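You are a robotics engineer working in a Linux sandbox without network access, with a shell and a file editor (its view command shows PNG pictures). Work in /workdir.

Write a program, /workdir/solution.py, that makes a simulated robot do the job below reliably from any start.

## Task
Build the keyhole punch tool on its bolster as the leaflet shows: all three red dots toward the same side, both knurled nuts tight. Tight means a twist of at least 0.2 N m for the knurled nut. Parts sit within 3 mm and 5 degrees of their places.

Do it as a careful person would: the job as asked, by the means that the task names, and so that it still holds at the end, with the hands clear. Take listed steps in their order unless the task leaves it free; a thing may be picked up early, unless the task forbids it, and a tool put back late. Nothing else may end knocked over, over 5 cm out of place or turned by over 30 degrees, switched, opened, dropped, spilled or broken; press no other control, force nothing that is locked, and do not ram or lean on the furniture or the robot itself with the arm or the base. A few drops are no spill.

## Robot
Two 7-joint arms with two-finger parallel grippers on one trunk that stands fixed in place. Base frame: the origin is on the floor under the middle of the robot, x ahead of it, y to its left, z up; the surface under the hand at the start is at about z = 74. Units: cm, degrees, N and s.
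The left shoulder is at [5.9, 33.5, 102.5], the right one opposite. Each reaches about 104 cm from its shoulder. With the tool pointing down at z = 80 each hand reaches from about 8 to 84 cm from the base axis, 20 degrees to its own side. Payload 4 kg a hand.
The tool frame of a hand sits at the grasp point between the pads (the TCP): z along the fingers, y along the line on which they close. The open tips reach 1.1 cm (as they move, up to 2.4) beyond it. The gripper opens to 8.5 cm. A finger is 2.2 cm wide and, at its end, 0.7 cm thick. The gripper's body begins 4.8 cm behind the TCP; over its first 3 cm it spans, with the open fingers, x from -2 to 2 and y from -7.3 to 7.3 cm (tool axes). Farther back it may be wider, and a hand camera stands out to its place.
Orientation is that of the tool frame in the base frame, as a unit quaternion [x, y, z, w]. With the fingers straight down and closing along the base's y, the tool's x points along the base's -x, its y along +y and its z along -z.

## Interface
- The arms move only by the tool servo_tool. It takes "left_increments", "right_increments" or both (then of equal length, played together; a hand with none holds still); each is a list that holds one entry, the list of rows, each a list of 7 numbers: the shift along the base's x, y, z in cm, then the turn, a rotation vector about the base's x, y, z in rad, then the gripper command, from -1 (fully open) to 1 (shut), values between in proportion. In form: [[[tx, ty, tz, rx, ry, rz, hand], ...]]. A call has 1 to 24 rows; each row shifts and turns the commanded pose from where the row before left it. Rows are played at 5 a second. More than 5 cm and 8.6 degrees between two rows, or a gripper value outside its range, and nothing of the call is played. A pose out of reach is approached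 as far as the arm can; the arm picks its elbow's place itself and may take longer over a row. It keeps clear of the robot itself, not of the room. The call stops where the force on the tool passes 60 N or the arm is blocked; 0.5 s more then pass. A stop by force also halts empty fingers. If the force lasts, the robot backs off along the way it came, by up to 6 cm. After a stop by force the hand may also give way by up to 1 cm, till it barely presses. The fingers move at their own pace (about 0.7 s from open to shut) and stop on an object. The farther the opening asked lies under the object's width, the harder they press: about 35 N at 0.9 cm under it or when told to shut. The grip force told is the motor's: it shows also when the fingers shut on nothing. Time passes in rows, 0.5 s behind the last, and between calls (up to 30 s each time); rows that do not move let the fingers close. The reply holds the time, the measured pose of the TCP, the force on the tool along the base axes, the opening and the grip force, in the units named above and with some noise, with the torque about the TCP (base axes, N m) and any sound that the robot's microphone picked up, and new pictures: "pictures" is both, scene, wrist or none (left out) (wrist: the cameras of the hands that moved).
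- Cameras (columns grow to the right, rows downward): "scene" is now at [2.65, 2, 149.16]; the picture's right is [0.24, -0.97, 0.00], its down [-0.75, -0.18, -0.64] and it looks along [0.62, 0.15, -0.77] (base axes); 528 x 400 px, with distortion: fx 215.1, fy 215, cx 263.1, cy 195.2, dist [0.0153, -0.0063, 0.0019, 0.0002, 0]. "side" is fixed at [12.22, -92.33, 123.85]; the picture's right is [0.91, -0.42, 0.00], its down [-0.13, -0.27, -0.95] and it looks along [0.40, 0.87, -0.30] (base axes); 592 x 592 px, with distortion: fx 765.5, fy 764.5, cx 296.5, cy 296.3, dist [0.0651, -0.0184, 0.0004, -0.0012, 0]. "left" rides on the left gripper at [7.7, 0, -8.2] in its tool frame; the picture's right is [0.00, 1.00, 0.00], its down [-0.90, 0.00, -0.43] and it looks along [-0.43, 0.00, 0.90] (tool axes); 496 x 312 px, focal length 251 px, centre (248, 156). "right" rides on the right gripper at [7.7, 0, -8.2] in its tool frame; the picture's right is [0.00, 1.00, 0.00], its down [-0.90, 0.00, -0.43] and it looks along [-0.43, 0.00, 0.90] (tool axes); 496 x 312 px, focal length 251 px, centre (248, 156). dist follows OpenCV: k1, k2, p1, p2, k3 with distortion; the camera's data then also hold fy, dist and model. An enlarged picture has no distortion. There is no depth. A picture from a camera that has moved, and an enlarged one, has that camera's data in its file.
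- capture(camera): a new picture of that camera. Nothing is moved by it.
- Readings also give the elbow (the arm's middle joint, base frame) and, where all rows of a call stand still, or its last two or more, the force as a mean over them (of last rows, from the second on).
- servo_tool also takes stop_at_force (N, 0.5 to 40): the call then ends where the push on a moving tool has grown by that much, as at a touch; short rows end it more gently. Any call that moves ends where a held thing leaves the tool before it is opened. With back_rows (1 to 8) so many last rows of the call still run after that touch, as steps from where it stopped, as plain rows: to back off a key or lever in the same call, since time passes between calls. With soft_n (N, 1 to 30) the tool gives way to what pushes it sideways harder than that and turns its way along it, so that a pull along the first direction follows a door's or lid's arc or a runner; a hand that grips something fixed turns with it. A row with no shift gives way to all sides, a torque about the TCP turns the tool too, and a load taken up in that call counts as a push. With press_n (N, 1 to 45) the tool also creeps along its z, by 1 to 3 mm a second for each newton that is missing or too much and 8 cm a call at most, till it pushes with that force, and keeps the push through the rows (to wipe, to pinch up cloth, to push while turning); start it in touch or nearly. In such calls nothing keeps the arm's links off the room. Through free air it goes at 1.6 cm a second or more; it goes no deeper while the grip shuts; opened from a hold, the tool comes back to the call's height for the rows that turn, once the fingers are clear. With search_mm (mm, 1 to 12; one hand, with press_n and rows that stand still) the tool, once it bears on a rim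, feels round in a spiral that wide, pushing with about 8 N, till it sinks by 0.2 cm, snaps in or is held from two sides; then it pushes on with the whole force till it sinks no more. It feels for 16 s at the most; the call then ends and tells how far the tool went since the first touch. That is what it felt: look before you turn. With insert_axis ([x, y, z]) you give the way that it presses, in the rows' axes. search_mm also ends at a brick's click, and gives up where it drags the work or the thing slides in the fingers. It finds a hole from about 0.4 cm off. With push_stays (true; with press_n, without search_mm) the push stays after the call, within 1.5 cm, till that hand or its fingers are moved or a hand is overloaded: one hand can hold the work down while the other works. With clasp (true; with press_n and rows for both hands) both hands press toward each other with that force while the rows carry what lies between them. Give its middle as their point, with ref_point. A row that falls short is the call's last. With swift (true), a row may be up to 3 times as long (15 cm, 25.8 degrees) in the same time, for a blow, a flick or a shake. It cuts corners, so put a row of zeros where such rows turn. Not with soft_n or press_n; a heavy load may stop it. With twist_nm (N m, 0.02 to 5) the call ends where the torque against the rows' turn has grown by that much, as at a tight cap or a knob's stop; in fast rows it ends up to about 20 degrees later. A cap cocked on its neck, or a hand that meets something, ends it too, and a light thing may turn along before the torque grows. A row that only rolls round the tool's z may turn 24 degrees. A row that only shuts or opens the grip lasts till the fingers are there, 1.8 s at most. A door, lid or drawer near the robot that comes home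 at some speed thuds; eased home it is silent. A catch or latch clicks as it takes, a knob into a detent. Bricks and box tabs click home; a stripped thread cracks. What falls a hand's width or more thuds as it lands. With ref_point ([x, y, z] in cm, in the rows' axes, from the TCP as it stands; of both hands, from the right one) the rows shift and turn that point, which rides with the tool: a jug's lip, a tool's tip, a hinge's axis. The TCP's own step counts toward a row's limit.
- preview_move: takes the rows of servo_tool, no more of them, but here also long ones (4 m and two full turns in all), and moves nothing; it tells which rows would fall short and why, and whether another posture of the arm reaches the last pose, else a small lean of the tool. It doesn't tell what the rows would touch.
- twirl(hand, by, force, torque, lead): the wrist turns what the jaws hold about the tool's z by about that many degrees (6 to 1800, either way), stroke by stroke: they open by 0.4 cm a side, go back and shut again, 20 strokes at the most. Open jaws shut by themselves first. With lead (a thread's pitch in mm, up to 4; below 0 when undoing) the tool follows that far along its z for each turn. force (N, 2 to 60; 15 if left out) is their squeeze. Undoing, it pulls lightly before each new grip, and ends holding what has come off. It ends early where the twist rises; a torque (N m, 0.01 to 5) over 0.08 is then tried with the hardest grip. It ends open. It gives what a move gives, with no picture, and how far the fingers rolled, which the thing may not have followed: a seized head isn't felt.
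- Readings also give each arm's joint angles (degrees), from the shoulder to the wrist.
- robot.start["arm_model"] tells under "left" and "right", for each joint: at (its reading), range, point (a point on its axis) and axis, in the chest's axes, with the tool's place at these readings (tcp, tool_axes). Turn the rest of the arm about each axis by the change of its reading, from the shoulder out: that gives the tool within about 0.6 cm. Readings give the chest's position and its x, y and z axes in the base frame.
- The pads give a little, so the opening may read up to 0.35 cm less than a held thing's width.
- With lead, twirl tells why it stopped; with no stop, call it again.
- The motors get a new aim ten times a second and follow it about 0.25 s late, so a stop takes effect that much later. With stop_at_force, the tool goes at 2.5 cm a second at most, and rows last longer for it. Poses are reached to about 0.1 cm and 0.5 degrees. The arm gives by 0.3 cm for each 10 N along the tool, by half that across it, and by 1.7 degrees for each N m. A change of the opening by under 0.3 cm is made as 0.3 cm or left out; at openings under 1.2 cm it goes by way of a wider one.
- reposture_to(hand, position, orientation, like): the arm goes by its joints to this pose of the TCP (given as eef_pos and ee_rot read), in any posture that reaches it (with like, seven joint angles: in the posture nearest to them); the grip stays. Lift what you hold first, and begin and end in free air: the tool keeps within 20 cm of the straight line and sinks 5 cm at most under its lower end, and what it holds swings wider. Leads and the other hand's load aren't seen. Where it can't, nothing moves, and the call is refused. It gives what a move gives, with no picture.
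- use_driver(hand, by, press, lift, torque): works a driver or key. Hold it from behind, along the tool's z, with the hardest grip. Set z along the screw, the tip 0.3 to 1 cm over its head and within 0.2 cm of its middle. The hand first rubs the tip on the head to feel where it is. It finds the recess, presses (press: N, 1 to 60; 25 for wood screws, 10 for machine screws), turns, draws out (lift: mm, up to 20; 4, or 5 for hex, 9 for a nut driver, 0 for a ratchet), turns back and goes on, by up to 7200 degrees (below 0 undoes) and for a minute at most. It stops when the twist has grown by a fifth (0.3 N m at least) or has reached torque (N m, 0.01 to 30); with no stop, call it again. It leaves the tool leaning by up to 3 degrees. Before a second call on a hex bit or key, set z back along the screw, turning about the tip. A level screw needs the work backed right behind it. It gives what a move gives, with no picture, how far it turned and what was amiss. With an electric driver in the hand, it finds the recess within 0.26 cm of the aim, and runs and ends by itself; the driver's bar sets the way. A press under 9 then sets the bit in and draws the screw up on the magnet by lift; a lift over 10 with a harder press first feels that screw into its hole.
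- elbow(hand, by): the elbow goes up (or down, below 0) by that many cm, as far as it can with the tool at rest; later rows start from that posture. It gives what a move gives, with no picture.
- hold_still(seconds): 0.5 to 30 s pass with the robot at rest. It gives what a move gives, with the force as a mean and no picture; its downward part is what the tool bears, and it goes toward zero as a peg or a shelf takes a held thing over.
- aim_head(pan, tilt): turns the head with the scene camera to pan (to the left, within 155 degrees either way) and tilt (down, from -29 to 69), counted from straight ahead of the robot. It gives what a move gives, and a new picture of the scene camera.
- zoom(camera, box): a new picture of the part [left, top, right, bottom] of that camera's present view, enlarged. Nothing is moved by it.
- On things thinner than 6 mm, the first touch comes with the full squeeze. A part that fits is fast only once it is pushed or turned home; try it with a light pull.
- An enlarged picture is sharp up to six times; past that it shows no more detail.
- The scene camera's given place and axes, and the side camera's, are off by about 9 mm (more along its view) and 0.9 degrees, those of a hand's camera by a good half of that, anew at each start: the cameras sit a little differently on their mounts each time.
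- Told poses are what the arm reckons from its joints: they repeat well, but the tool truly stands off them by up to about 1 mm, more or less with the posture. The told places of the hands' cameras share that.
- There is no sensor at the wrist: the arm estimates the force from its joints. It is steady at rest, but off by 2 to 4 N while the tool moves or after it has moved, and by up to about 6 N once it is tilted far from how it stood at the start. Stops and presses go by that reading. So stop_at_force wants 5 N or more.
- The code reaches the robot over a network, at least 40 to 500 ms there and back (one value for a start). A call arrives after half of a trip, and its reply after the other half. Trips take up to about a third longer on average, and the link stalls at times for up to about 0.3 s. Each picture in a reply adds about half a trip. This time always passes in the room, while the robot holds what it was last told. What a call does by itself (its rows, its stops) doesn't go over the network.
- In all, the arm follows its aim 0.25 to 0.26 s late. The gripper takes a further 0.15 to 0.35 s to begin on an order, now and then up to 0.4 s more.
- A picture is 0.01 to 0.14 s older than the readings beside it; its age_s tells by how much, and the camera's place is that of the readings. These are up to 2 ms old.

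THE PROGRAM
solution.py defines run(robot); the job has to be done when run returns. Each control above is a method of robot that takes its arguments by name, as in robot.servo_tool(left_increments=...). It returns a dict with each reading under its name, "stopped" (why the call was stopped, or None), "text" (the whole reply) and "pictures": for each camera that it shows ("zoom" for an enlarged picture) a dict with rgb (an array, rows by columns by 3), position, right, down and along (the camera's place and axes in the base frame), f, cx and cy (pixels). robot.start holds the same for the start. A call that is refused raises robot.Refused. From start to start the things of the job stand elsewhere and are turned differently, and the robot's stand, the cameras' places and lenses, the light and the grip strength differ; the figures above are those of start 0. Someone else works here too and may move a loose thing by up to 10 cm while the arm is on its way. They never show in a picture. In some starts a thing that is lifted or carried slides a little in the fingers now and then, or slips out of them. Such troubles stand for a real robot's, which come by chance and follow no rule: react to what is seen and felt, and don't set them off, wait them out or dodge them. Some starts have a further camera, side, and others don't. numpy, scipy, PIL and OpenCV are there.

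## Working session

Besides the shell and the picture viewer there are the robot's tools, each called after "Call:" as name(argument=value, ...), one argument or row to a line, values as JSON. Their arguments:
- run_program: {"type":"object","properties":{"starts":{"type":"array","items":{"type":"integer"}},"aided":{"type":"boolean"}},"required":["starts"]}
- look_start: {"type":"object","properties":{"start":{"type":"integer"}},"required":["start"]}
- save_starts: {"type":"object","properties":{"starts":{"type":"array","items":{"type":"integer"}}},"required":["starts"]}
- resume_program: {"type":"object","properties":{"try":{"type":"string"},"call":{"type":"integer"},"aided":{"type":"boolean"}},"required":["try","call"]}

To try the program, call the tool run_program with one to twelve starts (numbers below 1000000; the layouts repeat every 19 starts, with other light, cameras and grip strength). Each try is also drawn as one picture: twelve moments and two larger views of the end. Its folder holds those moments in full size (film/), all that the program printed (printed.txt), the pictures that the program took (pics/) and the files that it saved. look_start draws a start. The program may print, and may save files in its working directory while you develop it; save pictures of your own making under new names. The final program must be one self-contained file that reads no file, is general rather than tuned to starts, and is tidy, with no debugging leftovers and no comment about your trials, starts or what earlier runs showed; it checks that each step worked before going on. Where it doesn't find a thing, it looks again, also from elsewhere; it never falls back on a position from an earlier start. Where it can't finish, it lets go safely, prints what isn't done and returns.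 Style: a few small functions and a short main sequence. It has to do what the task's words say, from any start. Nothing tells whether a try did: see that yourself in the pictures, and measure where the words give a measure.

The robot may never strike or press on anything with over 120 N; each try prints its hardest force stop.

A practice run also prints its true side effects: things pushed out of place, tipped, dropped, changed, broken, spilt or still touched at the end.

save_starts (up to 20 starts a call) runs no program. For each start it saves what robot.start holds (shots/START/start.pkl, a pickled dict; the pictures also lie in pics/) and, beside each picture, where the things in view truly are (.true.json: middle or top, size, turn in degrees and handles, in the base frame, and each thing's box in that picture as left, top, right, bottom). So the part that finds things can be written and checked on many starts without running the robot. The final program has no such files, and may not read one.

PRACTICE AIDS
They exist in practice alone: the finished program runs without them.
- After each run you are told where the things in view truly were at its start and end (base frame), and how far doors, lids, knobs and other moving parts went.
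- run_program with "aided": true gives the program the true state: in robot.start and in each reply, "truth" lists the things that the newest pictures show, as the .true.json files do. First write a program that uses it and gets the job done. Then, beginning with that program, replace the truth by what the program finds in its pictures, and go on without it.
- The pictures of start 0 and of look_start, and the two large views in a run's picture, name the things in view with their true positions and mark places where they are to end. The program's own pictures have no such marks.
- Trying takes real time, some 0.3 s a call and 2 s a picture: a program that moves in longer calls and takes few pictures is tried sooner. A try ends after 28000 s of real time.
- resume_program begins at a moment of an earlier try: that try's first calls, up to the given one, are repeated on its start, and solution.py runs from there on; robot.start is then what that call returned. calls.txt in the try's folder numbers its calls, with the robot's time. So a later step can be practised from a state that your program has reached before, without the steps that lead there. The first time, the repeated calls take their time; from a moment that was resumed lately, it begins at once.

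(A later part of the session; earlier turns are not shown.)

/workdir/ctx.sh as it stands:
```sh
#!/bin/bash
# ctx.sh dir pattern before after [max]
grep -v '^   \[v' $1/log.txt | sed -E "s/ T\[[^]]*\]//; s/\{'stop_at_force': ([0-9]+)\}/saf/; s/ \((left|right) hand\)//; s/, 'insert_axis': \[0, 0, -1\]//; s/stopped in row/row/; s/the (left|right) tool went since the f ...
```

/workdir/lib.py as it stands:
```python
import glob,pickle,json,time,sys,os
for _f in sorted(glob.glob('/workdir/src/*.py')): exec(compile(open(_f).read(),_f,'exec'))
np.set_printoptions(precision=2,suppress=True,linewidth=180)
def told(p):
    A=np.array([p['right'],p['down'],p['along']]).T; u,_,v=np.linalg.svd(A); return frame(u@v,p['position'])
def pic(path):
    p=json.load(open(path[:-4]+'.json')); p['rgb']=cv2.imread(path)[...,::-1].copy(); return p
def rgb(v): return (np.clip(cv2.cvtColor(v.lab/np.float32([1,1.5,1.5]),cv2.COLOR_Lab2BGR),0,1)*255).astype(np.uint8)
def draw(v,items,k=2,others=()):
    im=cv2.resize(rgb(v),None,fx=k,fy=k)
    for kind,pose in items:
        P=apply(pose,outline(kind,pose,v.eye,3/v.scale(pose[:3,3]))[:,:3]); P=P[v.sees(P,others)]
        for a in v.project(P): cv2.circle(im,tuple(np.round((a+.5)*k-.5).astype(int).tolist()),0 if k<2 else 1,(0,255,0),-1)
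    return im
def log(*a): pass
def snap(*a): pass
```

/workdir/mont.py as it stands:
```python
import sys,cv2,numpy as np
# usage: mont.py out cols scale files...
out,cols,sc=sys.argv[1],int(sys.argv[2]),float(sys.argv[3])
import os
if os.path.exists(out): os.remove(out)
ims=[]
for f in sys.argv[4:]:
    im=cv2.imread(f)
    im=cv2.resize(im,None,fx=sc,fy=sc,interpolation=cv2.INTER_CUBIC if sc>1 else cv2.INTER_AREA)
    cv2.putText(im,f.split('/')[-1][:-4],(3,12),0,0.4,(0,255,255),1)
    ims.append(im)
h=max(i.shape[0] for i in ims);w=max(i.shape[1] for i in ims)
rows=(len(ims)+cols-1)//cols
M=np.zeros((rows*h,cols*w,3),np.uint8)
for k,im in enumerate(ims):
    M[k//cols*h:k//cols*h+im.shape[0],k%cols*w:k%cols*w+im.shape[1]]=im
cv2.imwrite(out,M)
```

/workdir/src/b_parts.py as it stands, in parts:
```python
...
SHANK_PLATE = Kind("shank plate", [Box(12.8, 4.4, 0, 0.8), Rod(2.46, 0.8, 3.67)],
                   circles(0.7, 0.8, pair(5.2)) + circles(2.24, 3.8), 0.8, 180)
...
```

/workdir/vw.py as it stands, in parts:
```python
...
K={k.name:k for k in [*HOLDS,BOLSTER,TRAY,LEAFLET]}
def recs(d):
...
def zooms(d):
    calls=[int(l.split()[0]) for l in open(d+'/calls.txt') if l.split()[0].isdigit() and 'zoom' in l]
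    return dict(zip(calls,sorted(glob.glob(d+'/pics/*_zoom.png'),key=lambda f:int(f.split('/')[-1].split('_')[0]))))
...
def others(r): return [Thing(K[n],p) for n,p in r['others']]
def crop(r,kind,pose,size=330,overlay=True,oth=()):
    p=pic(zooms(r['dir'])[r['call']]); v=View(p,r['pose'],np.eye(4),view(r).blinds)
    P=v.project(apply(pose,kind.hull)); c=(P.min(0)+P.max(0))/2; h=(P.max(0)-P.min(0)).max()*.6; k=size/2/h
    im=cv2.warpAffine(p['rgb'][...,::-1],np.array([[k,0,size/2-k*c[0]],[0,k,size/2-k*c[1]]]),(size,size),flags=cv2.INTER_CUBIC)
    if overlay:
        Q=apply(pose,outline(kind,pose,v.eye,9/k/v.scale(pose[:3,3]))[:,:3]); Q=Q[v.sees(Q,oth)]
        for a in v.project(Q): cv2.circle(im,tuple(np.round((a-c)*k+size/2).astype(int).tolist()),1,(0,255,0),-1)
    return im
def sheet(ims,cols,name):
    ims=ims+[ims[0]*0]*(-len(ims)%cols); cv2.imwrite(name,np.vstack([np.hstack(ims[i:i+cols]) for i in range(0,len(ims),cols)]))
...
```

```bash
cd /workdir; for s in 0 7 16; do echo "#### $s"; grep -E "^(=====|TROUBLE|LAID|FOUND|NOPLAN|HELD|nut|inspect|strays|END|done)" runs/015_start$s/log.txt | cut -c1-190; done
```

```text
#### 0
===== keyhole die aside [43.78  7.78 75.7 ] right 10.1 3.4 up 1.0 0.0 lean -36 54
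NOPLAN keyhole die 180
LAID [43.   7.  75.3] [1. 0. 0.] [-0.71 -0.71  0.  ]
inspect [41.66  9.9  75.5 ] 8 2 [43.2  7.2 75.5][ 0.03 -0.01 -1.  ] 0.46 [41.2  9.2 75.7][ 0.  1. -0.] 0.29
inspect [43.19  7.2  75.53] 2 3 [43.1  7.  75.3][ 1. -0.  0.] 0.59 [43.   6.8 75.4][ 0.02 -0.06 -1.  ] 0.37
FOUND [-0.71 -0.71  0.  ]
===== round die aside [ 41.9  -28.    75.49] right 9.8 2.2 up 1.0 0.0 lean 45 -45
NOPLAN round die 180
LAID [ 43.   -28.    75.09] [1. 0. 0.] [1. 0. 0.]
inspect [ 41.9 -31.   75.5] 8 2 [ 43. -28.  75.][-0.99  0.   -0.14] 0.53 [ 43.1 -28.6  75.5][-1.    0.    0.02] 0.47
inspect [ 42.97 -28.01  75.02] 2 3 [ 43.  -27.8  75. ][-1.  0.  0.] 0.59 [ 43.2 -27.8  75.1][0.21 0.02 0.98] 0.33
FOUND [ 1. -0.  0.]
===== knurled nut aside [42.35 28.   75.62] left 10.4 2.5 up 1.0 0.0 lean 45 -45
NOPLAN knurled nut 180
LAID [43.   28.   75.22] [1. 0. 0.] [1. 0. 0.]
inspect [42.35 25.   75.5 ] 8 2 [43.2 28.  75.2][-1.  0.  0.] 0.69 [44.5 28.  75.5][-1.    0.   -0.02] 0.35
inspect [43.19 28.   75.23] 2 3 [43.2 28.  75.2][-1. -0.  0.] 0.74 [43.4 28.  75.2][-1.  0. -0.] 0.73
FOUND [1.   0.01 0.  ]
===== keyhole die aside [43.  -7.  74.4] left 10.5 3.4 up 0.0 1.0 lean -36 54
===== keyhole die to seat [68.01 14.51 75.4 ] left 1.8 2.6 up 1.0 1.0 lean 0 0
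done [ 0.01 -0.02  0.  ] [0.01 0.01 0.19] 0.92
===== round die to seat [68.01 17.71 75.4 ] left 1.8 2.2 up 1.0 1.0 lean 0 0
done [ 0.03 -0.01 -0.  ] [-0.01  0.    0.  ] 0.79
===== round die aside [43.   7.  74.4] right 10.6 2.2 up 0.0 1.0 lean -36 54
===== round die to seat [68.02 11.31 75.4 ] left 1.8 2.2 up 1.0 1.0 lean 0 0
done [-0.01 -0.03 -0.  ] [-0.    0.01  0.  ] 0.81
===== stock guide to seat [68.01 19.71 76.8 ] left 3.3 1.2 up 1.0 1.0 lean 0 0
done [-0.01 -0.03  0.  ] [-0.   -0.05 -0.14] 0.9
===== stock guide to seat [68.02  9.31 76.8 ] left 3.3 1.2 up 1.0 1.0 lean 0 0
done [0.05 0.01 0.  ] [-0.01 -0.02 -0.23] 0.87
===== guide pillar to seat [68.   22.71 74.4 ] left 3.5 1.6 up 1.0 1.0 lean 15 15
done [-0.01 -0.01 -0.  ] [ 0.08 -0.02 -0.  ] 0.83
===== guide pillar to seat [68.02  6.31 74.4 ] right 3.1 1.6 up 1.0 1.0 lean 15 15
done [ 0.03 -0.02 -0.  ] [ 0.01  0.04 -0.  ] 0.81
===== stripper plate to seat [68.01 14.51 77.9 ] left 1.4 5.2 up 1.0 1.0 lean 0 0
done [0.05 0.04 0.  ] [0.03 0.   0.01] 0.66
===== die spring to seat [68.   22.71 78.7 ] left 0.8 2.8 up 1.0 1.0 lean 0 0
done [0.02 0.01 0.  ] [-0.02  0.02  0.  ] 0.92
===== die spring to seat [68.02  6.31 78.7 ] left 2.1 2.8 up 1.0 1.0 lean 7 7
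done [ 0.02 -0.01  0.  ] [-0.01  0.01  0.  ] 0.9
===== punch plate to seat [68.01 14.51 81.7 ] left 2.2 4.4 up 1.0 1.0 lean 0 0
done [-0.04  0.02  0.  ] [ 0.03 -0.   -0.04] 0.86
===== keyhole punch to seat [68.01 14.51 78.4 ] left 6.3 2.8 up 1.0 1.0 lean 8 7
done [ 0.    0.01 -0.01] [0.02 0.   0.04] 0.78
===== round punch to seat [68.01 17.71 78.4 ] left 8.4 1.5 up 1.0 1.0 lean 30 30
TROUBLE the round punch slipped out of the fingers cpu79
inspect [85.35 11.41 75.5 ] 8 2 [85.6 11.4 76.5][ 0. -0.  1.] 0.59 [91.  17.  75.4][-0.99 -0.    0.1 ] 0.32
inspect [85.56 11.36 76.51] 2 3 [85.6 11.4 76.5][-0. -0.  1.] 0.54 [86.9 12.7 74.7][-1.   -0.    0.02] 0.12
===== round punch to seat [68.01 17.71 78.4 ] left 8.4 1.5 up 1.0 1.0 lean 30 30
done [0.01 0.01 0.  ] [-0.01  0.   -0.  ] 0.69
===== round punch to seat [68.02 11.31 78.4 ] right 8.2 1.5 up 1.0 1.0 lean 22 22
done [-0.04  0.03  0.  ] [-0.01 -0.01 -0.  ] 0.65
===== shank plate to seat [68.01 14.51 83.4 ] left 3.4 2.5 up 1.0 1.0 lean 15 15
done [ 0.   -0.05 -0.  ] [-0.    0.02 -0.23] 0.6
===== knurled nut aside [43.  -7.  74.4] left 11.5 2.4 up 0.0 1.0 lean -45 45
===== knurled nut to seat [68.01 19.71 84.65] left 0.5 2.5 up 1.0 1.0 lean 0 0
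done [-0.07 -0.01  0.01] [0.02 0.   0.  ] 0.68
===== knurled nut to seat [68.02  9.31 84.65] left 3.9 2.5 up 1.0 1.0 lean 15 15
done [-0.01  0.02  0.  ] [-0.01 -0.01  0.  ] 0.66
nut [68.02  9.31 84.65] left 1620.0 None
nut [68.01 19.71 84.65] left 2467.0 the twist at the wrist rose to the torque asked for
nut [68.02  9.31 84.2 ] left 479.0 the twist at the wrist rose to the torque asked for
nut [68.01 19.71 84.2 ] left 228.0 it turns too hard, or the strokes slip, at about 0.38 N m
TROUBLE a nut could not be screwed down (it turns too hard, or the strokes slip, at about 0.38 N m) cpu90
inspect [68.01 19.71 75.5 ] 8 2 [70.3 12.3 78.2][-1.    0.    0.03] 0.57 [67.5 25.7 85.6][-1.   -0.    0.04] 0.57
inspect [70.27 12.31 78.18] 2 3 [71.6 10.4 84. ][-0.98  0.    0.2 ] 0.30 [71.3 11.2 77.7][-0.98  0.01  0.21] 0.29
inspect [67.55 25.7  85.57] 2 3 [67.2 25.2 78. ][-1.    0.   -0.04] 0.49 [68.2 26.  83.4][-1.    0.   -0.04] 0.33
inspect [70.35 13.76 79.92] 2 3 [72.2 15.7 79. ][-0.96 -0.02  0.29] 0.26 [70.6 15.4 85.6][-1.   -0.   -0.02] 0.23
inspect [68.22 19.73 84.84] 2 3 [68.2 19.7 84.8][0. 0. 1.] 0.56 [66.6 19.8 83.8][-1.   -0.   -0.07] 0.33
nut [68.01 19.71 84.2 ] left 1083.0 the twist at the wrist rose to the torque asked for
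nut [68.02  9.31 84.2 ] left 238.0 the twist at the wrist rose to the torque asked for
nut [68.01 19.71 84.2 ] left 182.0 the twist at the wrist rose to the torque asked for
nut [68.02  9.31 84.2 ] left 752.0 the twist at the wrist rose to the torque asked for
nut [68.01 19.71 84.2 ] left 385.0 the twist at the wrist rose to the torque asked for
nut [68.02  9.31 84.2 ] left 673.0 the twist at the wrist rose to the torque asked for
TROUBLE the nuts do not get tight cpu103
END cpu103 mem 233 tight False
#### 7
===== stock guide aside [43.39  7.39 75.  ] right 11.4 8 up 1.0 0.0 lean -36 54
LAID [43.   7.  74.6] [1. 0. 0.] [-0.71 -0.71  0.  ]
inspect [41.27  9.51 75.5 ] 8 2 [42.9  6.9 74.6][-1. -0.  0.] 0.76 [42.9  6.9 74.6][-1.  0. -0.] 0.75
inspect [42.88  6.93 74.6 ] 2 3 [42.9  6.9 74.6][-1.  0.  0.] 0.79 [42.9  6.9 74.6][-1. -0.  0.] 0.79
FOUND [0.71 0.7  0.  ]
===== guide pillar aside [38.3 28.  75.2] left 9.3 1.6 up 1.0 0.0 lean 45 -45
LAID [43.  28.  74.8] [1. 0. 0.] [1. 0. 0.]
inspect [38.3 25.  75.5] 8 2 [42.9 27.7 74.8][-1. -0.  0.] 0.43 [42.8 27.5 75.1][-1.    0.    0.05] 0.42
inspect [42.91 27.67 74.79] 2 3 [43.  27.7 74.8][-1.  0.  0.] 0.50 [42.9 27.7 74.8][-1.  0. -0.] 0.49
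FOUND [-1. -0.  0.]
===== die spring aside [44.06 22.06 75.8 ] right 12.6 2.8 up 1.0 0.0 lean -36 54
HELD UP
LAID [43.   21.   75.39] [-1.  0.  0.] [-0.71 -0.71  0.  ]
inspect [46.18 19.94 75.5 ] 8 2 [43.  21.2 75.3][-0.99  0.   -0.12] 0.68 [43.  21.2 75.4][-1.  0. -0.] 0.66
inspect [42.99 21.18 75.29] 2 3 [43.  21.2 75.4][-1.  0.  0.] 0.58 [43.  21.2 75.4][-1.  0.  0.] 0.57
FOUND [-0.71 -0.7   0.  ]
===== keyhole die to seat [63.03  9.53 75.4 ] right 3.5 2.6 up 1.0 1.0 lean 8 7
done [-0.01 -0.    0.  ] [ 0.    0.   -0.01] 0.93
===== round die to seat [63.03 12.73 75.4 ] left 1.8 2.2 up 1.0 1.0 lean 0 0
done [ 0.02 -0.   -0.  ] [-0.    0.02  0.  ] 0.81
===== round die to seat [63.03  6.33 75.4 ] left 2.0 2.2 up 1.0 1.0 lean 0 0
done [-0.01  0.03 -0.  ] [0.01 0.02 0.  ] 0.82
===== stock guide aside [43.   7.  74.4] left 11.4 8.0 up -0.0 1.0 lean 54 -36
===== stock guide to seat [63.03 14.73 76.8 ] left 3.4 1.2 up 1.0 1.0 lean 0 0
done [ 0.05  0.02 -0.  ] [-0.   -0.08 -0.15] 0.84
===== stock guide to seat [63.03  4.33 76.8 ] left 8.6 1.2 up 1.0 1.0 lean 15 15
done [ 0.03 -0.01 -0.  ] [-0.   -0.02 -0.31] 0.8
===== guide pillar aside [ 65.25 -16.13  74.3 ] right 10.6 1.6 up 0.0 1.0 lean 36 -54
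===== guide pillar to seat [63.02 17.73 74.4 ] left 3.1 1.6 up 1.0 1.0 lean 15 15
done [ 0.01 -0.04 -0.  ] [ 0.11 -0.02 -0.  ] 0.75
===== guide pillar to seat [63.03  1.33 74.4 ] right 0.4 1.6 up 1.0 1.0 lean 0 0
done [-0.    0.04 -0.  ] [0.04 0.04 0.  ] 0.85
===== stripper plate to seat [63.03  9.53 77.9 ] left 1.2 5.2 up 1.0 1.0 lean 0 0
done [ 0.02  0.03 -0.  ] [ 0.   -0.   -0.17] 0.57
===== die spring aside [50.   0.  74.4] left 11.1 2.8 up 0.0 1.0 lean -36 54
===== die spring to seat [63.02 17.73 78.7 ] left 0.0 2.8 up 1.0 1.0 lean 0 0
done [ 0.01 -0.05  0.  ] [-0.01  0.    0.  ] 0.9
===== die spring to seat [63.04  1.33 78.7 ] right 0.5 2.8 up 1.0 1.0 lean 0 0
done [0.06 0.05 0.  ] [-0.    0.02  0.  ] 0.92
===== punch plate to seat [63.03  9.53 81.7 ] left 1.0 4.4 up 1.0 1.0 lean 0 0
done [-0.   -0.01  0.  ] [0.01 0.01 0.15] 0.84
===== keyhole punch aside [ 65.21 -21.93  74.3 ] right 10.5 2.8 up 1.0 1.0 lean -45 -45
===== keyhole punch to seat [63.03  9.53 78.4 ] right 5.0 2.0 up 1.0 1.0 lean 15 15
done [0.02 0.01 0.  ] [-0.01  0.02  0.  ] 0.77
===== round punch to seat [63.03 12.73 78.4 ] right 6.6 1.5 up 1.0 1.0 lean 23 23
done [-0.03  0.05  0.  ] [-0.01 -0.01 -0.  ] 0.71
===== round punch to seat [63.03  6.33 78.4 ] right 5.9 1.5 up 1.0 1.0 lean 15 15
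done [-0.03  0.05  0.  ] [-0.01 -0.01 -0.  ] 0.8
===== shank plate to seat [63.03  9.53 83.4 ] left 0.0 2.5 up 1.0 1.0 lean 0 0
done [-0.07  0.04  0.  ] [0.   0.04 0.08] 0.46
TROUBLE the shank plate does not sit in its place cpu80
inspect [63.04  9.54 75.5 ] 8 2 [63.   9.6 85.3][-0. -0.  1.] 0.48 [55.8  6.3 78.8][ 0.   -0.31  0.95] 0.26
inspect [62.96  9.59 85.3 ] 2 3 [63.   9.6 85.3][-0. -0.  1.] 0.45 [63.3  9.6 87.7][-0.  0.  1.] 0.15
strays [[84.0, -2.0], [74.0, 12.0]] [ 4.61 16.04]
inspect [73.6 12.  75.5] 8 2 [66.3 13.1 79.5][-0.07  0.02  1.  ] 0.29 [66.3 10.4 80.6][ 0. -0.  1.] 0.25
inspect [84.4 -1.8 75.5] 8 2 [83.1  1.8 75.7][-0.01  0.06  1.  ] 0.21 [83.   5.2 75.9][0.01 0.09 1.  ] 0.21
inspect [62.5  6.  75.5] 8 2 [63.   9.6 85.3][-0. -0.  1.] 0.51 [63.   5.9 84.6][0.16 0.04 0.99] 0.26
inspect [62.5 19.5 75.5] 8 2 [55.8 15.4 79.4][-0.02 -0.23  0.97] 0.26 [62.9 12.9 84.5][-0. -0.  1.] 0.24
inspect [76.   6.  75.5] 8 2 [83.4 11.5 84.7][-0.01  0.33  0.94] 0.28 [83.7  4.  84.5][-0.08  0.29  0.95] 0.27
inspect [49.   6.  75.5] 8 2 [55.  12.1 78.2][0.08 0.03 1.  ] 0.16 [54.9  5.  78.7][-0.  0.  1.] 0.15
inspect [76.  19.5 75.5] 8 2 [67.9 15.6 84.2][ 0.11 -0.2   0.97] 0.31 [68.  12.5 84.6][ 0.04 -0.19  0.98] 0.29
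inspect [62.5 -7.5 75.5] 8 2 [62.3 -6.5 84.1][0.02 0.16 0.99] 0.26 [62.8 -5.4 78.2][0.   0.16 0.99] 0.25
inspect [49.  19.5 75.5] 8 2 [54.6 12.2 80.1][-0.01  0.    1.  ] 0.15 [55.3 13.5 78.2][-0.01 -0.11  0.99] 0.14
inspect [76.  -7.5 75.5] 8 2 [82.4 -1.6 84.5][-0.  0.  1.] 0.25 [ 70.9 -13.6  78.3][-0.01 -0.16  0.99] 0.21
inspect [49.  -7.5 75.5] 8 2 [ 47.3 -15.6  85.1][0.05 0.25 0.97] 0.30 [53.8 -6.4 84.6][-0.08  0.15  0.99] 0.22
inspect [62.5 33.  75.5] 8 2 [62.8 25.3 78.7][-0.   -0.05  1.  ] 0.09 [64.9 26.5 80.5][ 0.05 -0.06  1.  ] 0.08
inspect [76.  33.  75.5] 8 2 [81.3 25.7 78.7][-0. -0.  1.] 0.16 [83.4 36.6 78.7][0. 0. 1.] 0.07
inspect [49.  33.  75.5] 8 2 [48.5 25.1 75.9][0. 0. 1.] 0.06 [52.6 39.9 75.9][-0.  0.  1.] 0.06
inspect [35.5  6.  75.5] 8 2 [28.9  8.1 75.9][ 0. -0.  1.] 0.13 [28.9  4.8 75.9][-0. -0.  1.] 0.12
inspect [35.5 19.5 75.5] 8 2 [28.9 15.2 75.9][0. 0. 1.] 0.13 [28.9 17.4 75.9][-0. -0.  1.] 0.13
inspect [ 62.5 -21.   75.5] 8 2 [ 66.5 -14.6  78.7][0. 0. 1.] 0.24 [ 66.5 -23.7  78.7][ 0. -0.  1.] 0.21
inspect [89.5 -7.5 75.5] 8 2 [83.1 -8.5 75.9][-0. -0.  1.] 0.19
inspect [35.5 -7.5 75.5] 8 2 [ 29.3 -11.   78.4][ 0.06 -0.13  0.99] 0.17 [29.4 -8.7 78.9][ 0.13 -0.13  0.98] 0.16
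inspect [ 76.  -21.   75.5] 8 2 [ 68.  -14.8  78.7][-0.  0.  1.] 0.16 [ 71.9 -19.6  78.8][-0.11  0.09  0.99] 0.13
inspect [ 49.  -21.   75.5] 8 2 [ 45.1 -15.8  77.9][0.02 0.01 1.  ] 0.22 [ 49.6 -23.6  78.7][0. 0. 1.] 0.20
inspect [89.5 33.  75.5] 8 2 [91.  31.4 75.9][ 0. -0.  1.] 0.12 [96.1 31.9 76.8][ 0.05 -0.05  1.  ] 0.12
inspect [35.5 33.  75.5] 8 2 [29.  34.6 75.9][ 0. -0.  1.] 0.19 [29.  40.4 75.9][ 0. -0.  1.] 0.19
inspect [62.5 46.5 75.5] 8 2 [56.9 53.1 75.9][ 0. -0.  1.] 0.06 [56.8 48.4 75.9][-0. -0.  1.] 0.06
inspect [76.  46.5 75.5] 8 2 [79.6 51.1 75.9][-0. -0.  1.] 0.06 [84.2 40.3 75.9][-0.  0.  1.] 0.06
inspect [49.  46.5 75.5] 8 2 [53.2 40.5 75.9][-0.  0.  1.] 0.07 [45.4 40.8 75.9][0. 0. 1.] 0.06
inspect [ 89.5 -21.   75.5] 8 2 [ 94.3 -27.4  76.3][-0.08 -0.19  0.98] 0.12 [ 86.1 -27.5  75.9][-0.  0.  1.] 0.11
inspect [ 35.5 -21.   75.5] 8 2 [ 29.1 -29.   75.9][-0. -0.  1.] 0.15 [ 29.1 -17.   75.9][-0.  0.  1.] 0.14
inspect [ 62.5 -34.5  75.5] 8 2 [ 65.5 -39.1  79.4][-0.   -0.02  1.  ] 0.30 [ 62.9 -39.1  79.4][ 0.   -0.03  1.  ] 0.30
inspect [89.5 46.5 75.5] 8 2 [84.3 39.4 75.9][-0.  0.  1.] 0.06 [93.7 41.7 75.9][-0.  0.  1.] 0.05
inspect [ 76.  -34.5  75.5] 8 2 [ 69.9 -42.   75.9][ 0. -0.  1.] 0.30 [ 69.8 -39.   76.9][-0.01 -0.05  1.  ] 0.27
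inspect [35.5 46.5 75.5] 8 2 [28.9 40.8 75.9][ 0. -0.  1.] 0.13 [29.  53.  75.9][0. 0. 1.] 0.13
inspect [ 49.  -34.5  75.5] 8 2 [ 57.4 -40.1  75.9][0. 0. 1.] 0.26 [ 53.7 -28.3  78.7][ 0. -0.  1.] 0.23
inspect [ 89.5 -34.5  75.5] 8 2 [ 86.2 -34.8  75.9][-0.  0.  1.] 0.15 [ 86.2 -32.4  75.9][-0.  0.  1.] 0.15
inspect [ 35.5 -34.5  75.5] 8 2 [ 30.3 -40.4  78.7][0. 0. 1.] 0.20 [ 29.2 -35.2  75.9][ 0. -0.  1.] 0.20
inspect [ 62.5 -48.   75.5] 8 2 [ 61.9 -43.7  77. ][0.01 0.09 1.  ] 0.39 [ 65.7 -44.9  76.8][0.   0.05 1.  ] 0.38
inspect [ 76.  -48.   75.5] 8 2 [ 70.2 -44.9  77.1][-0.02  0.02  1.  ] 0.37 [ 72.7 -44.8  77.1][ 0.02 -0.    1.  ] 0.28
inspect [ 49.  -48.   75.5] 8 2 [ 57.4 -40.3  75.9][-0.  0.  1.] 0.35 [ 52.9 -44.8  75.9][-0.02  0.08  1.  ] 0.20
inspect [ 89.5 -48.   75.5] 8 2 [ 95.9 -53.3  76.2][0.06 0.03 1.  ] 0.31 [ 91.7 -53.6  75.9][-0.  0.  1.] 0.27
inspect [ 35.5 -48.   75.5] 8 2 [ 29.2 -44.6  75.9][0. 0. 1.] 0.15 [ 29.2 -52.3  75.9][-0.  0.  1.] 0.14
TROUBLE a shank plate is not to be found cpu180
END cpu180 mem 233 tight False
#### 16
===== keyhole punch aside [65.75 36.75 74.86] right 9.3 2.8 up 1.0 0.1 lean -30 53
LAID [64.   35.   74.77] [0.99 0.   0.12] [-0.7  -0.7   0.12]
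inspect [63.89 39.13 75.5 ] 8 2 [64.  35.2 74.8][ 0.99 -0.    0.12] 0.63 [65.5 46.1 74.8][-0.99  0.    0.12] 0.21
inspect [64.02 35.19 74.78] 2 3 [64.  35.1 74.8][ 0.99 -0.    0.12] 0.60 [64.  34.3 75. ][-0.99  0.12  0.1 ] 0.09
FOUND [-0.7  -0.7   0.12]
===== round punch aside [55.25 26.25 74.7 ] left 8.7 1.5 up 1.0 0.1 lean 45 -39
LAID [57.   28.   74.56] [0.99 0.   0.1 ] [0.7 0.7 0.1]
inspect [57.15 23.91 75.5 ] 8 2 [57.1 28.1 74.6][-0.99  0.    0.1 ] 0.49 [49.3 17.9 79.3][-0.03  0.1   0.99] 0.37
inspect [57.06 28.11 74.56] 2 3 [57.1 28.1 74.6][-0.99  0.    0.1 ] 0.53 [57.3 27.6 74.2][-1.    0.    0.06] 0.18
FOUND [0.69 0.72 0.1 ]
===== keyhole die aside [44.1 -7.  75.7] right 10.5 3.4 up 1.0 0.0 lean -36 54
HELD UP
```

```bash
cd /workdir; grep -E "twirl|^nut" runs/015_start0/log.txt | sed -E "s/'lead': 1.0, //" | cut -c1-420; echo; ./ctx.sh runs/015_start16 "HELD UP" 8 6; ./ctx.sh runs/015_start7 "HELD UP" 4 4
```

```text
  #485 t1243 twirl l0 {'by': 1620.0, 'torque': 0.4} p[68.1, 9.23, 87.21] F[-1.0, -2.0, -1.1] T[0.3, -0.19, -0.05] w3.81 fingers rolled: 880.0 | strokes: 6
  #486 t1312 twirl l0 {'by': 740.0, 'torque': 0.4} p[67.98, 9.28, 87.03] F[-1.3, -2.1, 0.6] T[0.24, -0.19, 0.01] w3.78 fingers rolled: 740.0 | strokes: 6
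nut [68.02  9.31 84.65] left 1620.0 None
  #492 t1388 twirl l0 {'by': 1800, 'torque': 0.4} p[68.04, 19.67, 87.09] F[0.2, -0.9, 0.5] T[0.12, 0.02, 0.07] w3.71 fingers rolled: 910.0 | strokes: 6
  #493 t1461 twirl l0 {'by': 1790.0, 'torque': 0.4} p[68.04, 19.61, 86.91] F[-1.3, 0.4, 0.9] T[-0.08, -0.05, 0.01] w3.71 fingers rolled: 900.0 | strokes: 6
  #494 t1532 twirl l0 {'by': 890.0, 'torque': 0.4} p[68.22, 19.71, 86.9] F[-0.3, -2.0, 0.5] T[0.25, -0.06, 0.1] w3.65 fingers rolled: 657.0 | strokes: 6 | stopped: the twist at the wrist rose to the torque asked for
nut [68.01 19.71 84.65] left 2467.0 the twist at the wrist rose to the torque asked for
  #500 t1604 twirl l0 {'by': 1800, 'torque': 0.4} p[67.92, 9.34, 86.76] F[-1.2, 0.1, -0.8] T[0.04, 0.01, 0.05] w3.65 fingers rolled: 479.0 | strokes: 7 | stopped: the twist at the wrist rose to the torque asked for
nut [68.02  9.31 84.2 ] left 479.0 the twist at the wrist rose to the torque asked for
  #506 t1663 twirl l0 {'by': 1800, 'torque': 0.4} p[68.2, 19.74, 86.83] F[-1.3, -0.7, -0.3] T[0.08, -0.22, -0.1] w3.78 fingers rolled: 228.0 | strokes: 5 | stopped: it turns too hard, or the strokes slip, at about 0.38 N m
nut [68.01 19.71 84.2 ] left 228.0 it turns too hard, or the strokes slip, at about 0.38 N m
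  #545 t1848 twirl l0 {'by': 1800, 'torque': 0.4} p[68.31, 19.74, 86.69] F[-0.2, -2.7, -0.7] T[0.33, -0.02, 0.09] w3.71 fingers rolled: 710.0 | strokes: 6
  #546 t1922 twirl l0 {'by': 1800, 'torque': 0.4} p[68.23, 19.73, 86.56] F[0.2, -1.4, 0.3] T[0.18, 0.08, 0.08] w3.71 fingers rolled: 373.0 | strokes: 8 | stopped: the twist at the wrist rose to the torque asked for
nut [68.01 19.71 84.2 ] left 1083.0 the twist at the wrist rose to the torque asked for
  #552 t1995 twirl l0 {'by': 1800, 'torque': 0.4} p[67.91, 9.32, 86.82] F[0.5, -0.9, -1.0] T[0.08, 0.05, 0.03] w3.68 fingers rolled: 238.0 | strokes: 8 | stopped: the twist at the wrist rose to the torque asked for
nut [68.02  9.31 84.2 ] left 238.0 the twist at the wrist rose to the torque asked for
  #558 t2057 twirl l0 {'by': 1800, 'torque': 0.4} p[68.21, 19.74, 86.94] F[-1.5, -1.2, -0.9] T[0.12, -0.16, -0.06] w3.68 fingers rolled: 182.0 | strokes: 6 | stopped: the twist at the wrist rose to the torque asked for
nut [68.01 19.71 84.2 ] left 182.0 the twist at the wrist rose to the torque asked for
  #564 t2150 twirl l0 {'by': 1800, 'torque': 0.4} p[67.91, 9.34, 86.71] F[-0.6, -0.5, -1.2] T[0.08, -0.02, 0.02] w3.71 fingers rolled: 598.0 | strokes: 8
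  #565 t2188 twirl l0 {'by': 1800, 'torque': 0.4} p[67.92, 9.31, 86.7] F[-2.7, -0.3, -1.0] T[0.08, -0.26, 0.08] w3.65 fingers rolled: 154.0 | strokes: 5 | stopped: the twist at the wrist rose to the torque asked for
nut [68.02  9.31 84.2 ] left 752.0 the twist at the wrist rose to the torque asked for
  #571 t2271 twirl l0 {'by': 1800, 'torque': 0.4} p[68.23, 19.73, 86.94] F[-0.3, -1.5, -0.6] T[0.13, 0.03, -0.07] w3.78 fingers rolled: 385.0 | strokes: 9 | stopped: the twist at the wrist rose to the torque asked for
nut [68.01 19.71 84.2 ] left 385.0 the twist at the wrist rose to the torque asked for
  #577 t2353 twirl l0 {'by': 1800, 'torque': 0.4} p[67.86, 9.33, 86.75] F[-0.5, 0.0, 0.8] T[0.02, -0.02, 0.07] w3.68 fingers rolled: 530.0 | strokes: 8
  #578 t2392 twirl l0 {'by': 1800, 'torque': 0.4} p[67.91, 9.36, 86.6] F[0.7, 0.6, 0.1] T[0.04, 0.11, -0.01] w3.71 fingers rolled: 143.0 | strokes: 4 | stopped: the twist at the wrist rose to the torque asked for
nut [68.02  9.31 84.2 ] left 673.0 the twist at the wrist rose to the torque asked for

look1 [-0.01 -0.01 0.01] [ 0.04 -0. 0.03] 0.81
 #110 t323 r6 p[50.68, -20.28, 83.59] F[2.4, 1.5, -2.0] w4.36 
look2 [-0. -0. -0.] [ 0.03 -0. 0.01] 0.75 [ 50.74 -18.97 76.81]
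 #112 t328 r15 saf p[50.66, -20.33, 79.61] F[1.6, 1.3, -2.0] w4.36 
 #113 t329 r3 p[50.67, -20.33, 79.63] F[1.8, 1.2, -1.9] w3.38 
 #114 t332 r8 p[50.69, -20.33, 83.14] F[0.7, 1.9, -3.3] w3.38 
 #115 t337 r24 p[44.11, -9.63, 85.58] F[1.3, 3.6, -3.2] w3.38 
 #116 t338 r13 p[43.88, -9.38, 85.57] F[1.4, 2.5, -1.3] w3.38 right hand out of reach, approached as far as the arm can: row 1 (row 1: the arm would meet the robot's body; short by 0.3 cm and 3.0 degr
HELD UP
 #117 t342 r12 p[43.85, -9.4, 103.95] F[0.7, 3.0, -2.2] w3.38 
 #118 reposture_to REFUSED it found no way there; nothing moved
===== die spring aside [44.06 22.06 75.8 ] right 12.6 2.8 up 1.0 0.0 lean -36 54
 #107 t281 l24 p[43.98, 36.81, 110.99] F[-0.3, -0.4, 0.9] w8.53 
 #108 t282 l2 p[43.98, 36.8, 110.99] F[-0.3, -0.4, 1.1] w8.53 
 #109 t285 r19 p[53.42, -22.44, 94.59] F[-0.3, -0.2, 1.9] w8.53 right hand out of reach, approached as far as the arm can: row 11 (row 11: joint 6, 7 at its end (1 is at the shoulder); short by 1.9 cm
HELD UP
 #110 t286 r8 p[53.33, -22.57, 95.52] F[1.2, -0.2, 0.8] w8.53 right hand out of reach, approached as far as the arm can: row 2 (row 2: joint 6, 7 at its end (1 is at the shoulder); short by 2.0 cm and
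 #111 t304 repos r0 p[43.63, -36.82, 111.0] F[0.3, -1.2, 0.0] w8.53 
 #112 t308 r19 p[58.35, -16.41, 87.48] F[-0.7, -0.9, 3.2] w8.53 
look1 [-0.01 0.04 0.01] [-0.02 0. -0. ] 0.78
```

```bash
cd /workdir; cat > q.py <<'E'
from vw import *
ims=[]
for d in ('runs/015_start7','runs/015_start0'):
    R=[r for r in recs(d) if r['items'][0][0]=='shank plate' and r['name'] in('done','insp2','look1')][:4 if '7' in d[-1] else 2]
    for r in R:
        ims.append(crop(r,SHANK_PLATE,r['items'][0][1],520,True,others(r))); print(r['n'],r['name'])
sheet(ims,3,'pics/q.png')
E
python3 q.py
```

```text
109 look1
113 done
116 insp2
117 insp2
108 look1
112 done
```

View /workdir/pics/q.png

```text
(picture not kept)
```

```bash
cd /workdir; ls runs/015_start0/*insp2* | head -9 | xargs python3 mont.py pics/q.png 3 1
```

```text
(no output)
```

View /workdir/pics/q.png

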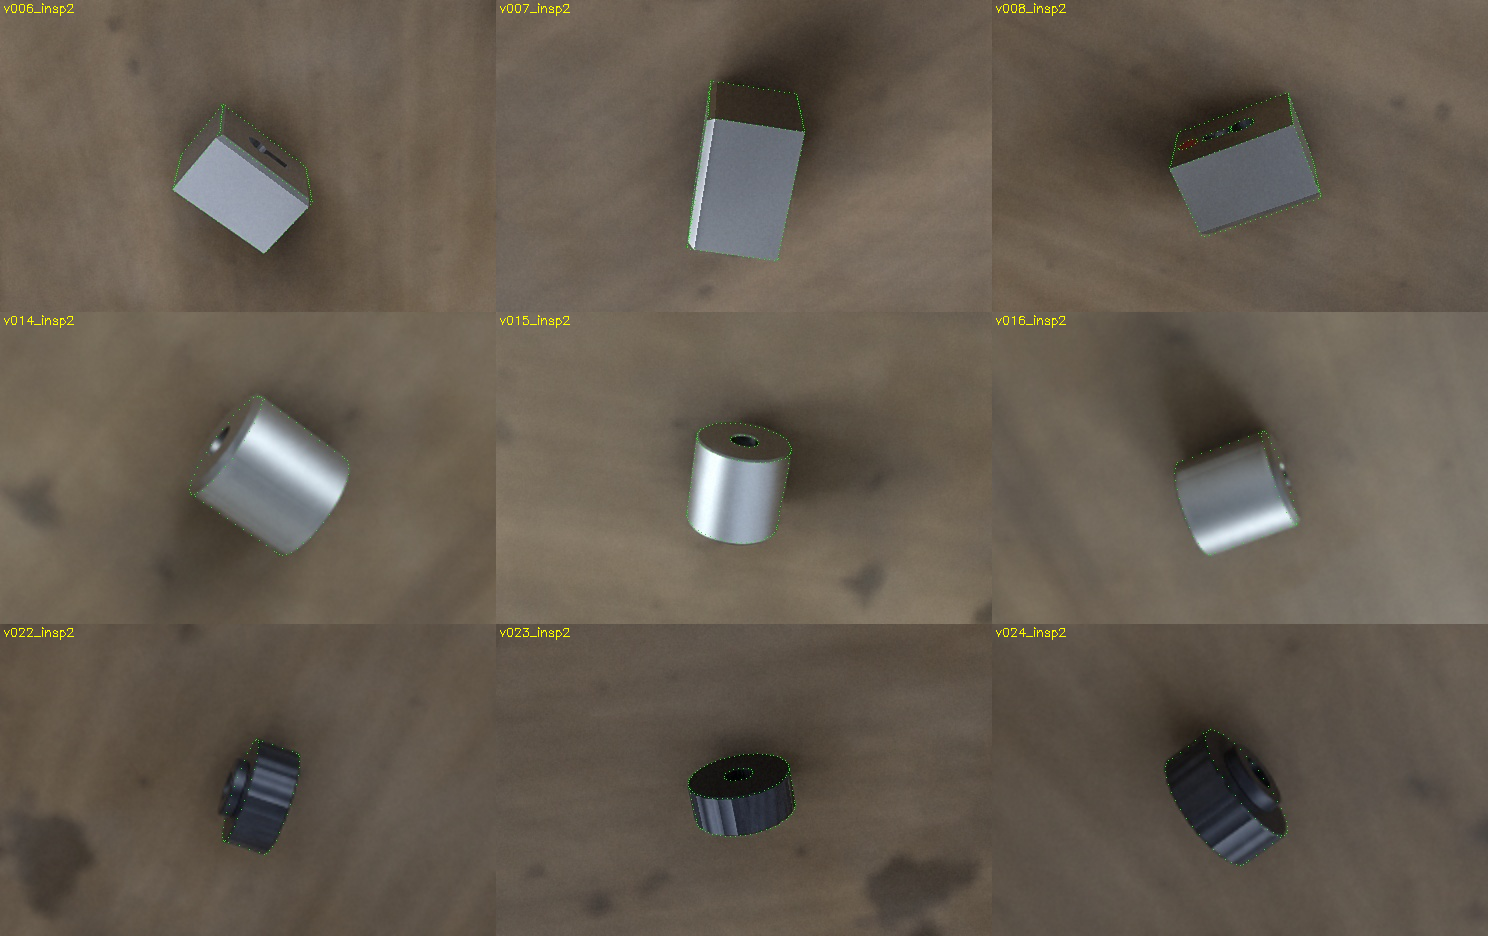

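```bash
cd /workdir; (ls runs/015_start7/*insp2* | head -9; ls runs/015_start16/*insp2* | head -6) | xargs python3 mont.py pics/q.png 3 1
```

```text
(no output)
```

View /workdir/pics/q.png

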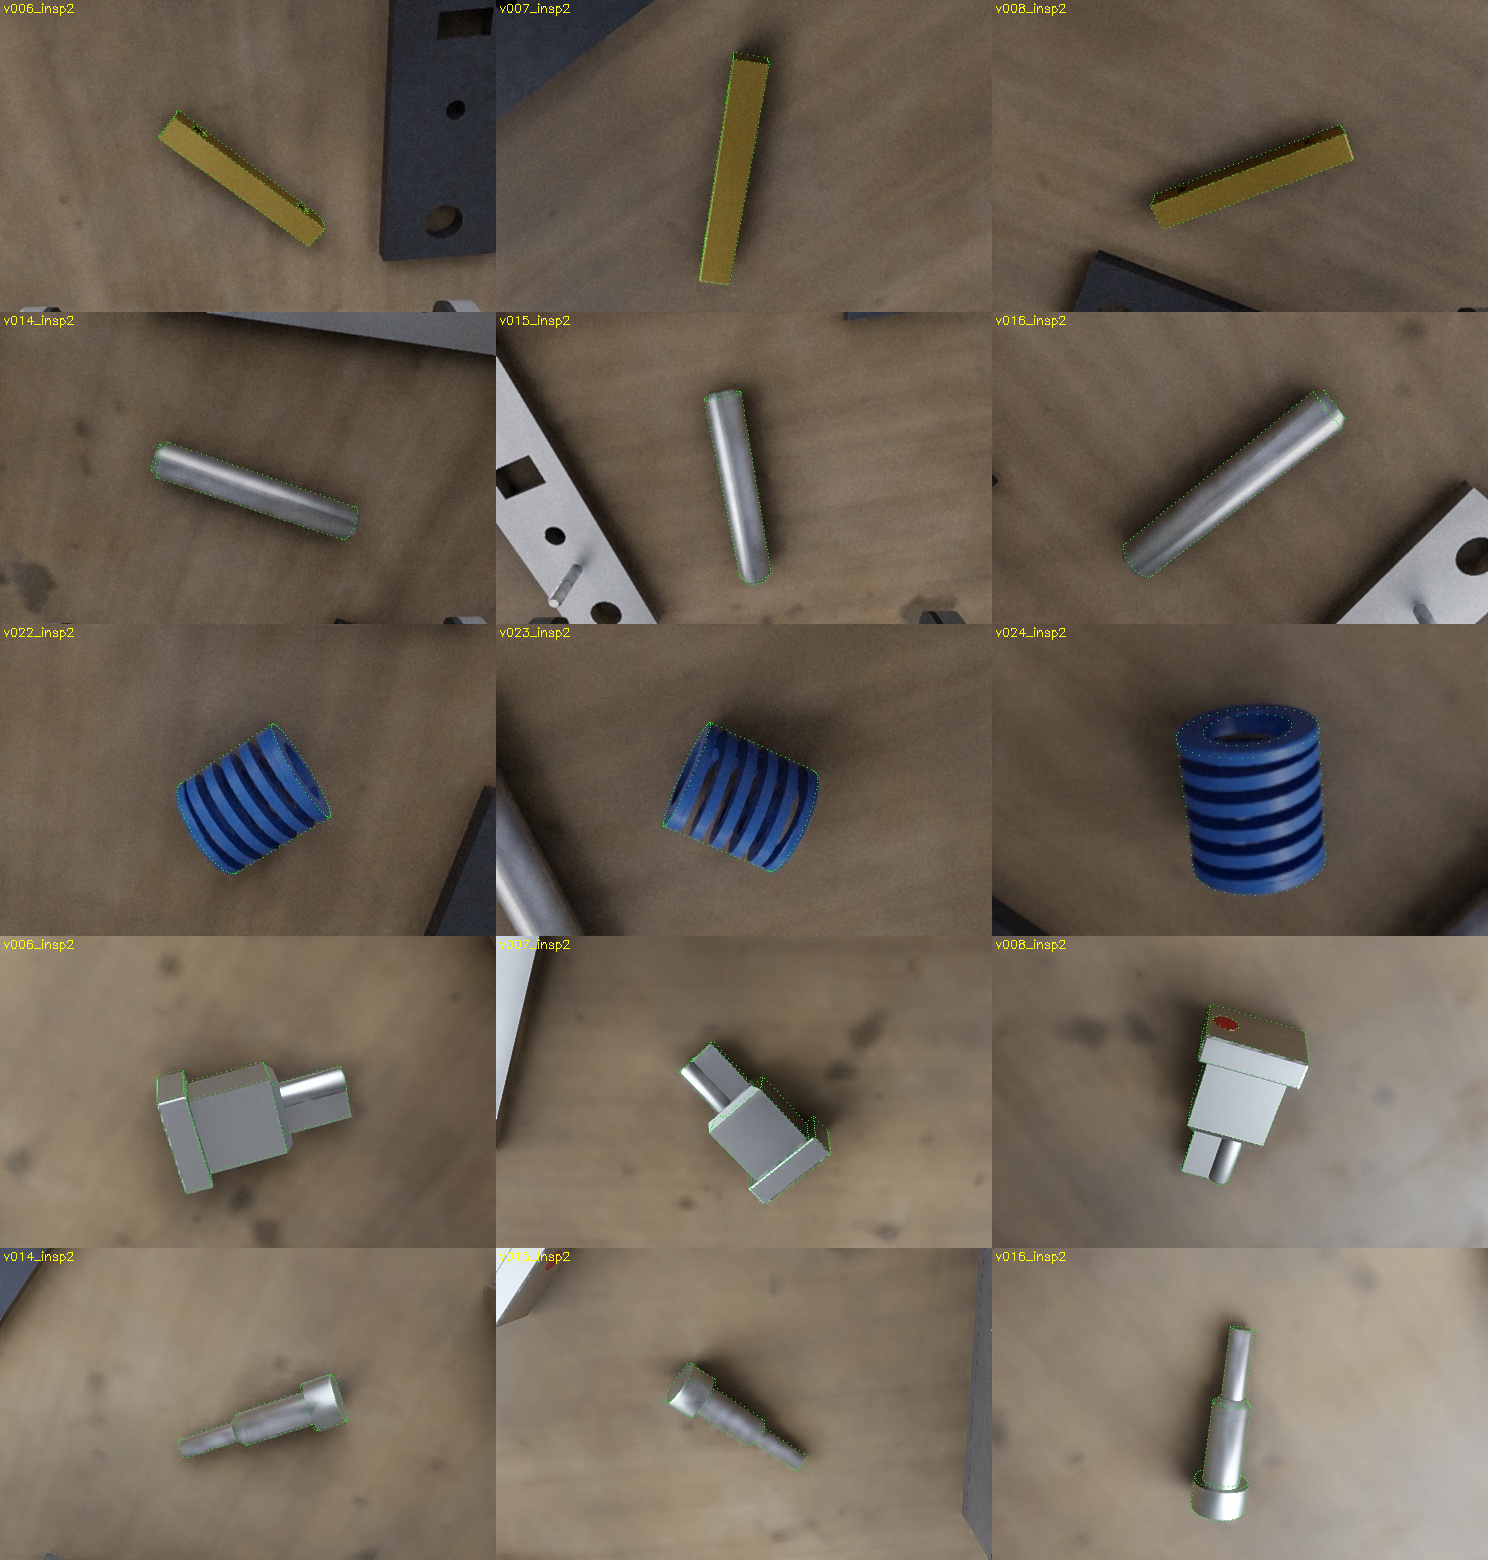

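```bash
cd /workdir; ls runs/015_start7 | grep -v -E "^v[0-9]|^state"; cat lib.py; cat > q.py <<'E'
from vw import *
ims=[]
for d,ns in (('runs/015_start7',(14,15,16)),('runs/015_start0',(14,15,16,22,23,24))):
    R={r['n']:r for r in recs(d)}
    for n in ns:
        r=dict(R[n]); r['call']-= {14:4,15:2,16:0,22:4,23:2,24:0}[n]*0
        zs=sorted(c for c in zooms(d) if c<=r['call']); r['call']=zs[-1-({14:2,15:1,16:0,22:2,23:1,24:0}[n])]
        ims.append(crop(r,K[r['items'][0][0]],r['items'][0][1],450,False))
sheet(ims,3,'pics/q.png')
E
python3 q.py
```

```text
calls.txt
film
film.png
final.png
log.txt
pics
printed.txt
solution.py
views.pkl
import glob,pickle,json,time,sys,os
for _f in sorted(glob.glob('/workdir/src/*.py')): exec(compile(open(_f).read(),_f,'exec'))
np.set_printoptions(precision=2,suppress=True,linewidth=180)
def told(p):
    A=np.array([p['right'],p['down'],p['along']]).T; u,_,v=np.linalg.svd(A); return frame(u@v,p['position'])
def pic(path):
    p=json.load(open(path[:-4]+'.json')); p['rgb']=cv2.imread(path)[...,::-1].copy(); return p
def rgb(v): return (np.clip(cv2.cvtColor(v.lab/np.float32([1,1.5,1.5]),cv2.COLOR_Lab2BGR),0,1)*255).astype(np.uint8)
def draw(v,items,k=2,others=()):
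    im=cv2.resize(rgb(v),None,fx=k,fy=k)
    for kind,pose in items:
        P=apply(pose,outline(kind,pose,v.eye,3/v.scale(pose[:3,3]))[:,:3]); P=P[v.sees(P,others)]
        for a in v.project(P): cv2.circle(im,tuple(np.round((a+.5)*k-.5).astype(int).tolist()),0 if k<2 else 1,(0,255,0),-1)
    return im
def log(*a): pass
def snap(*a): pass
```

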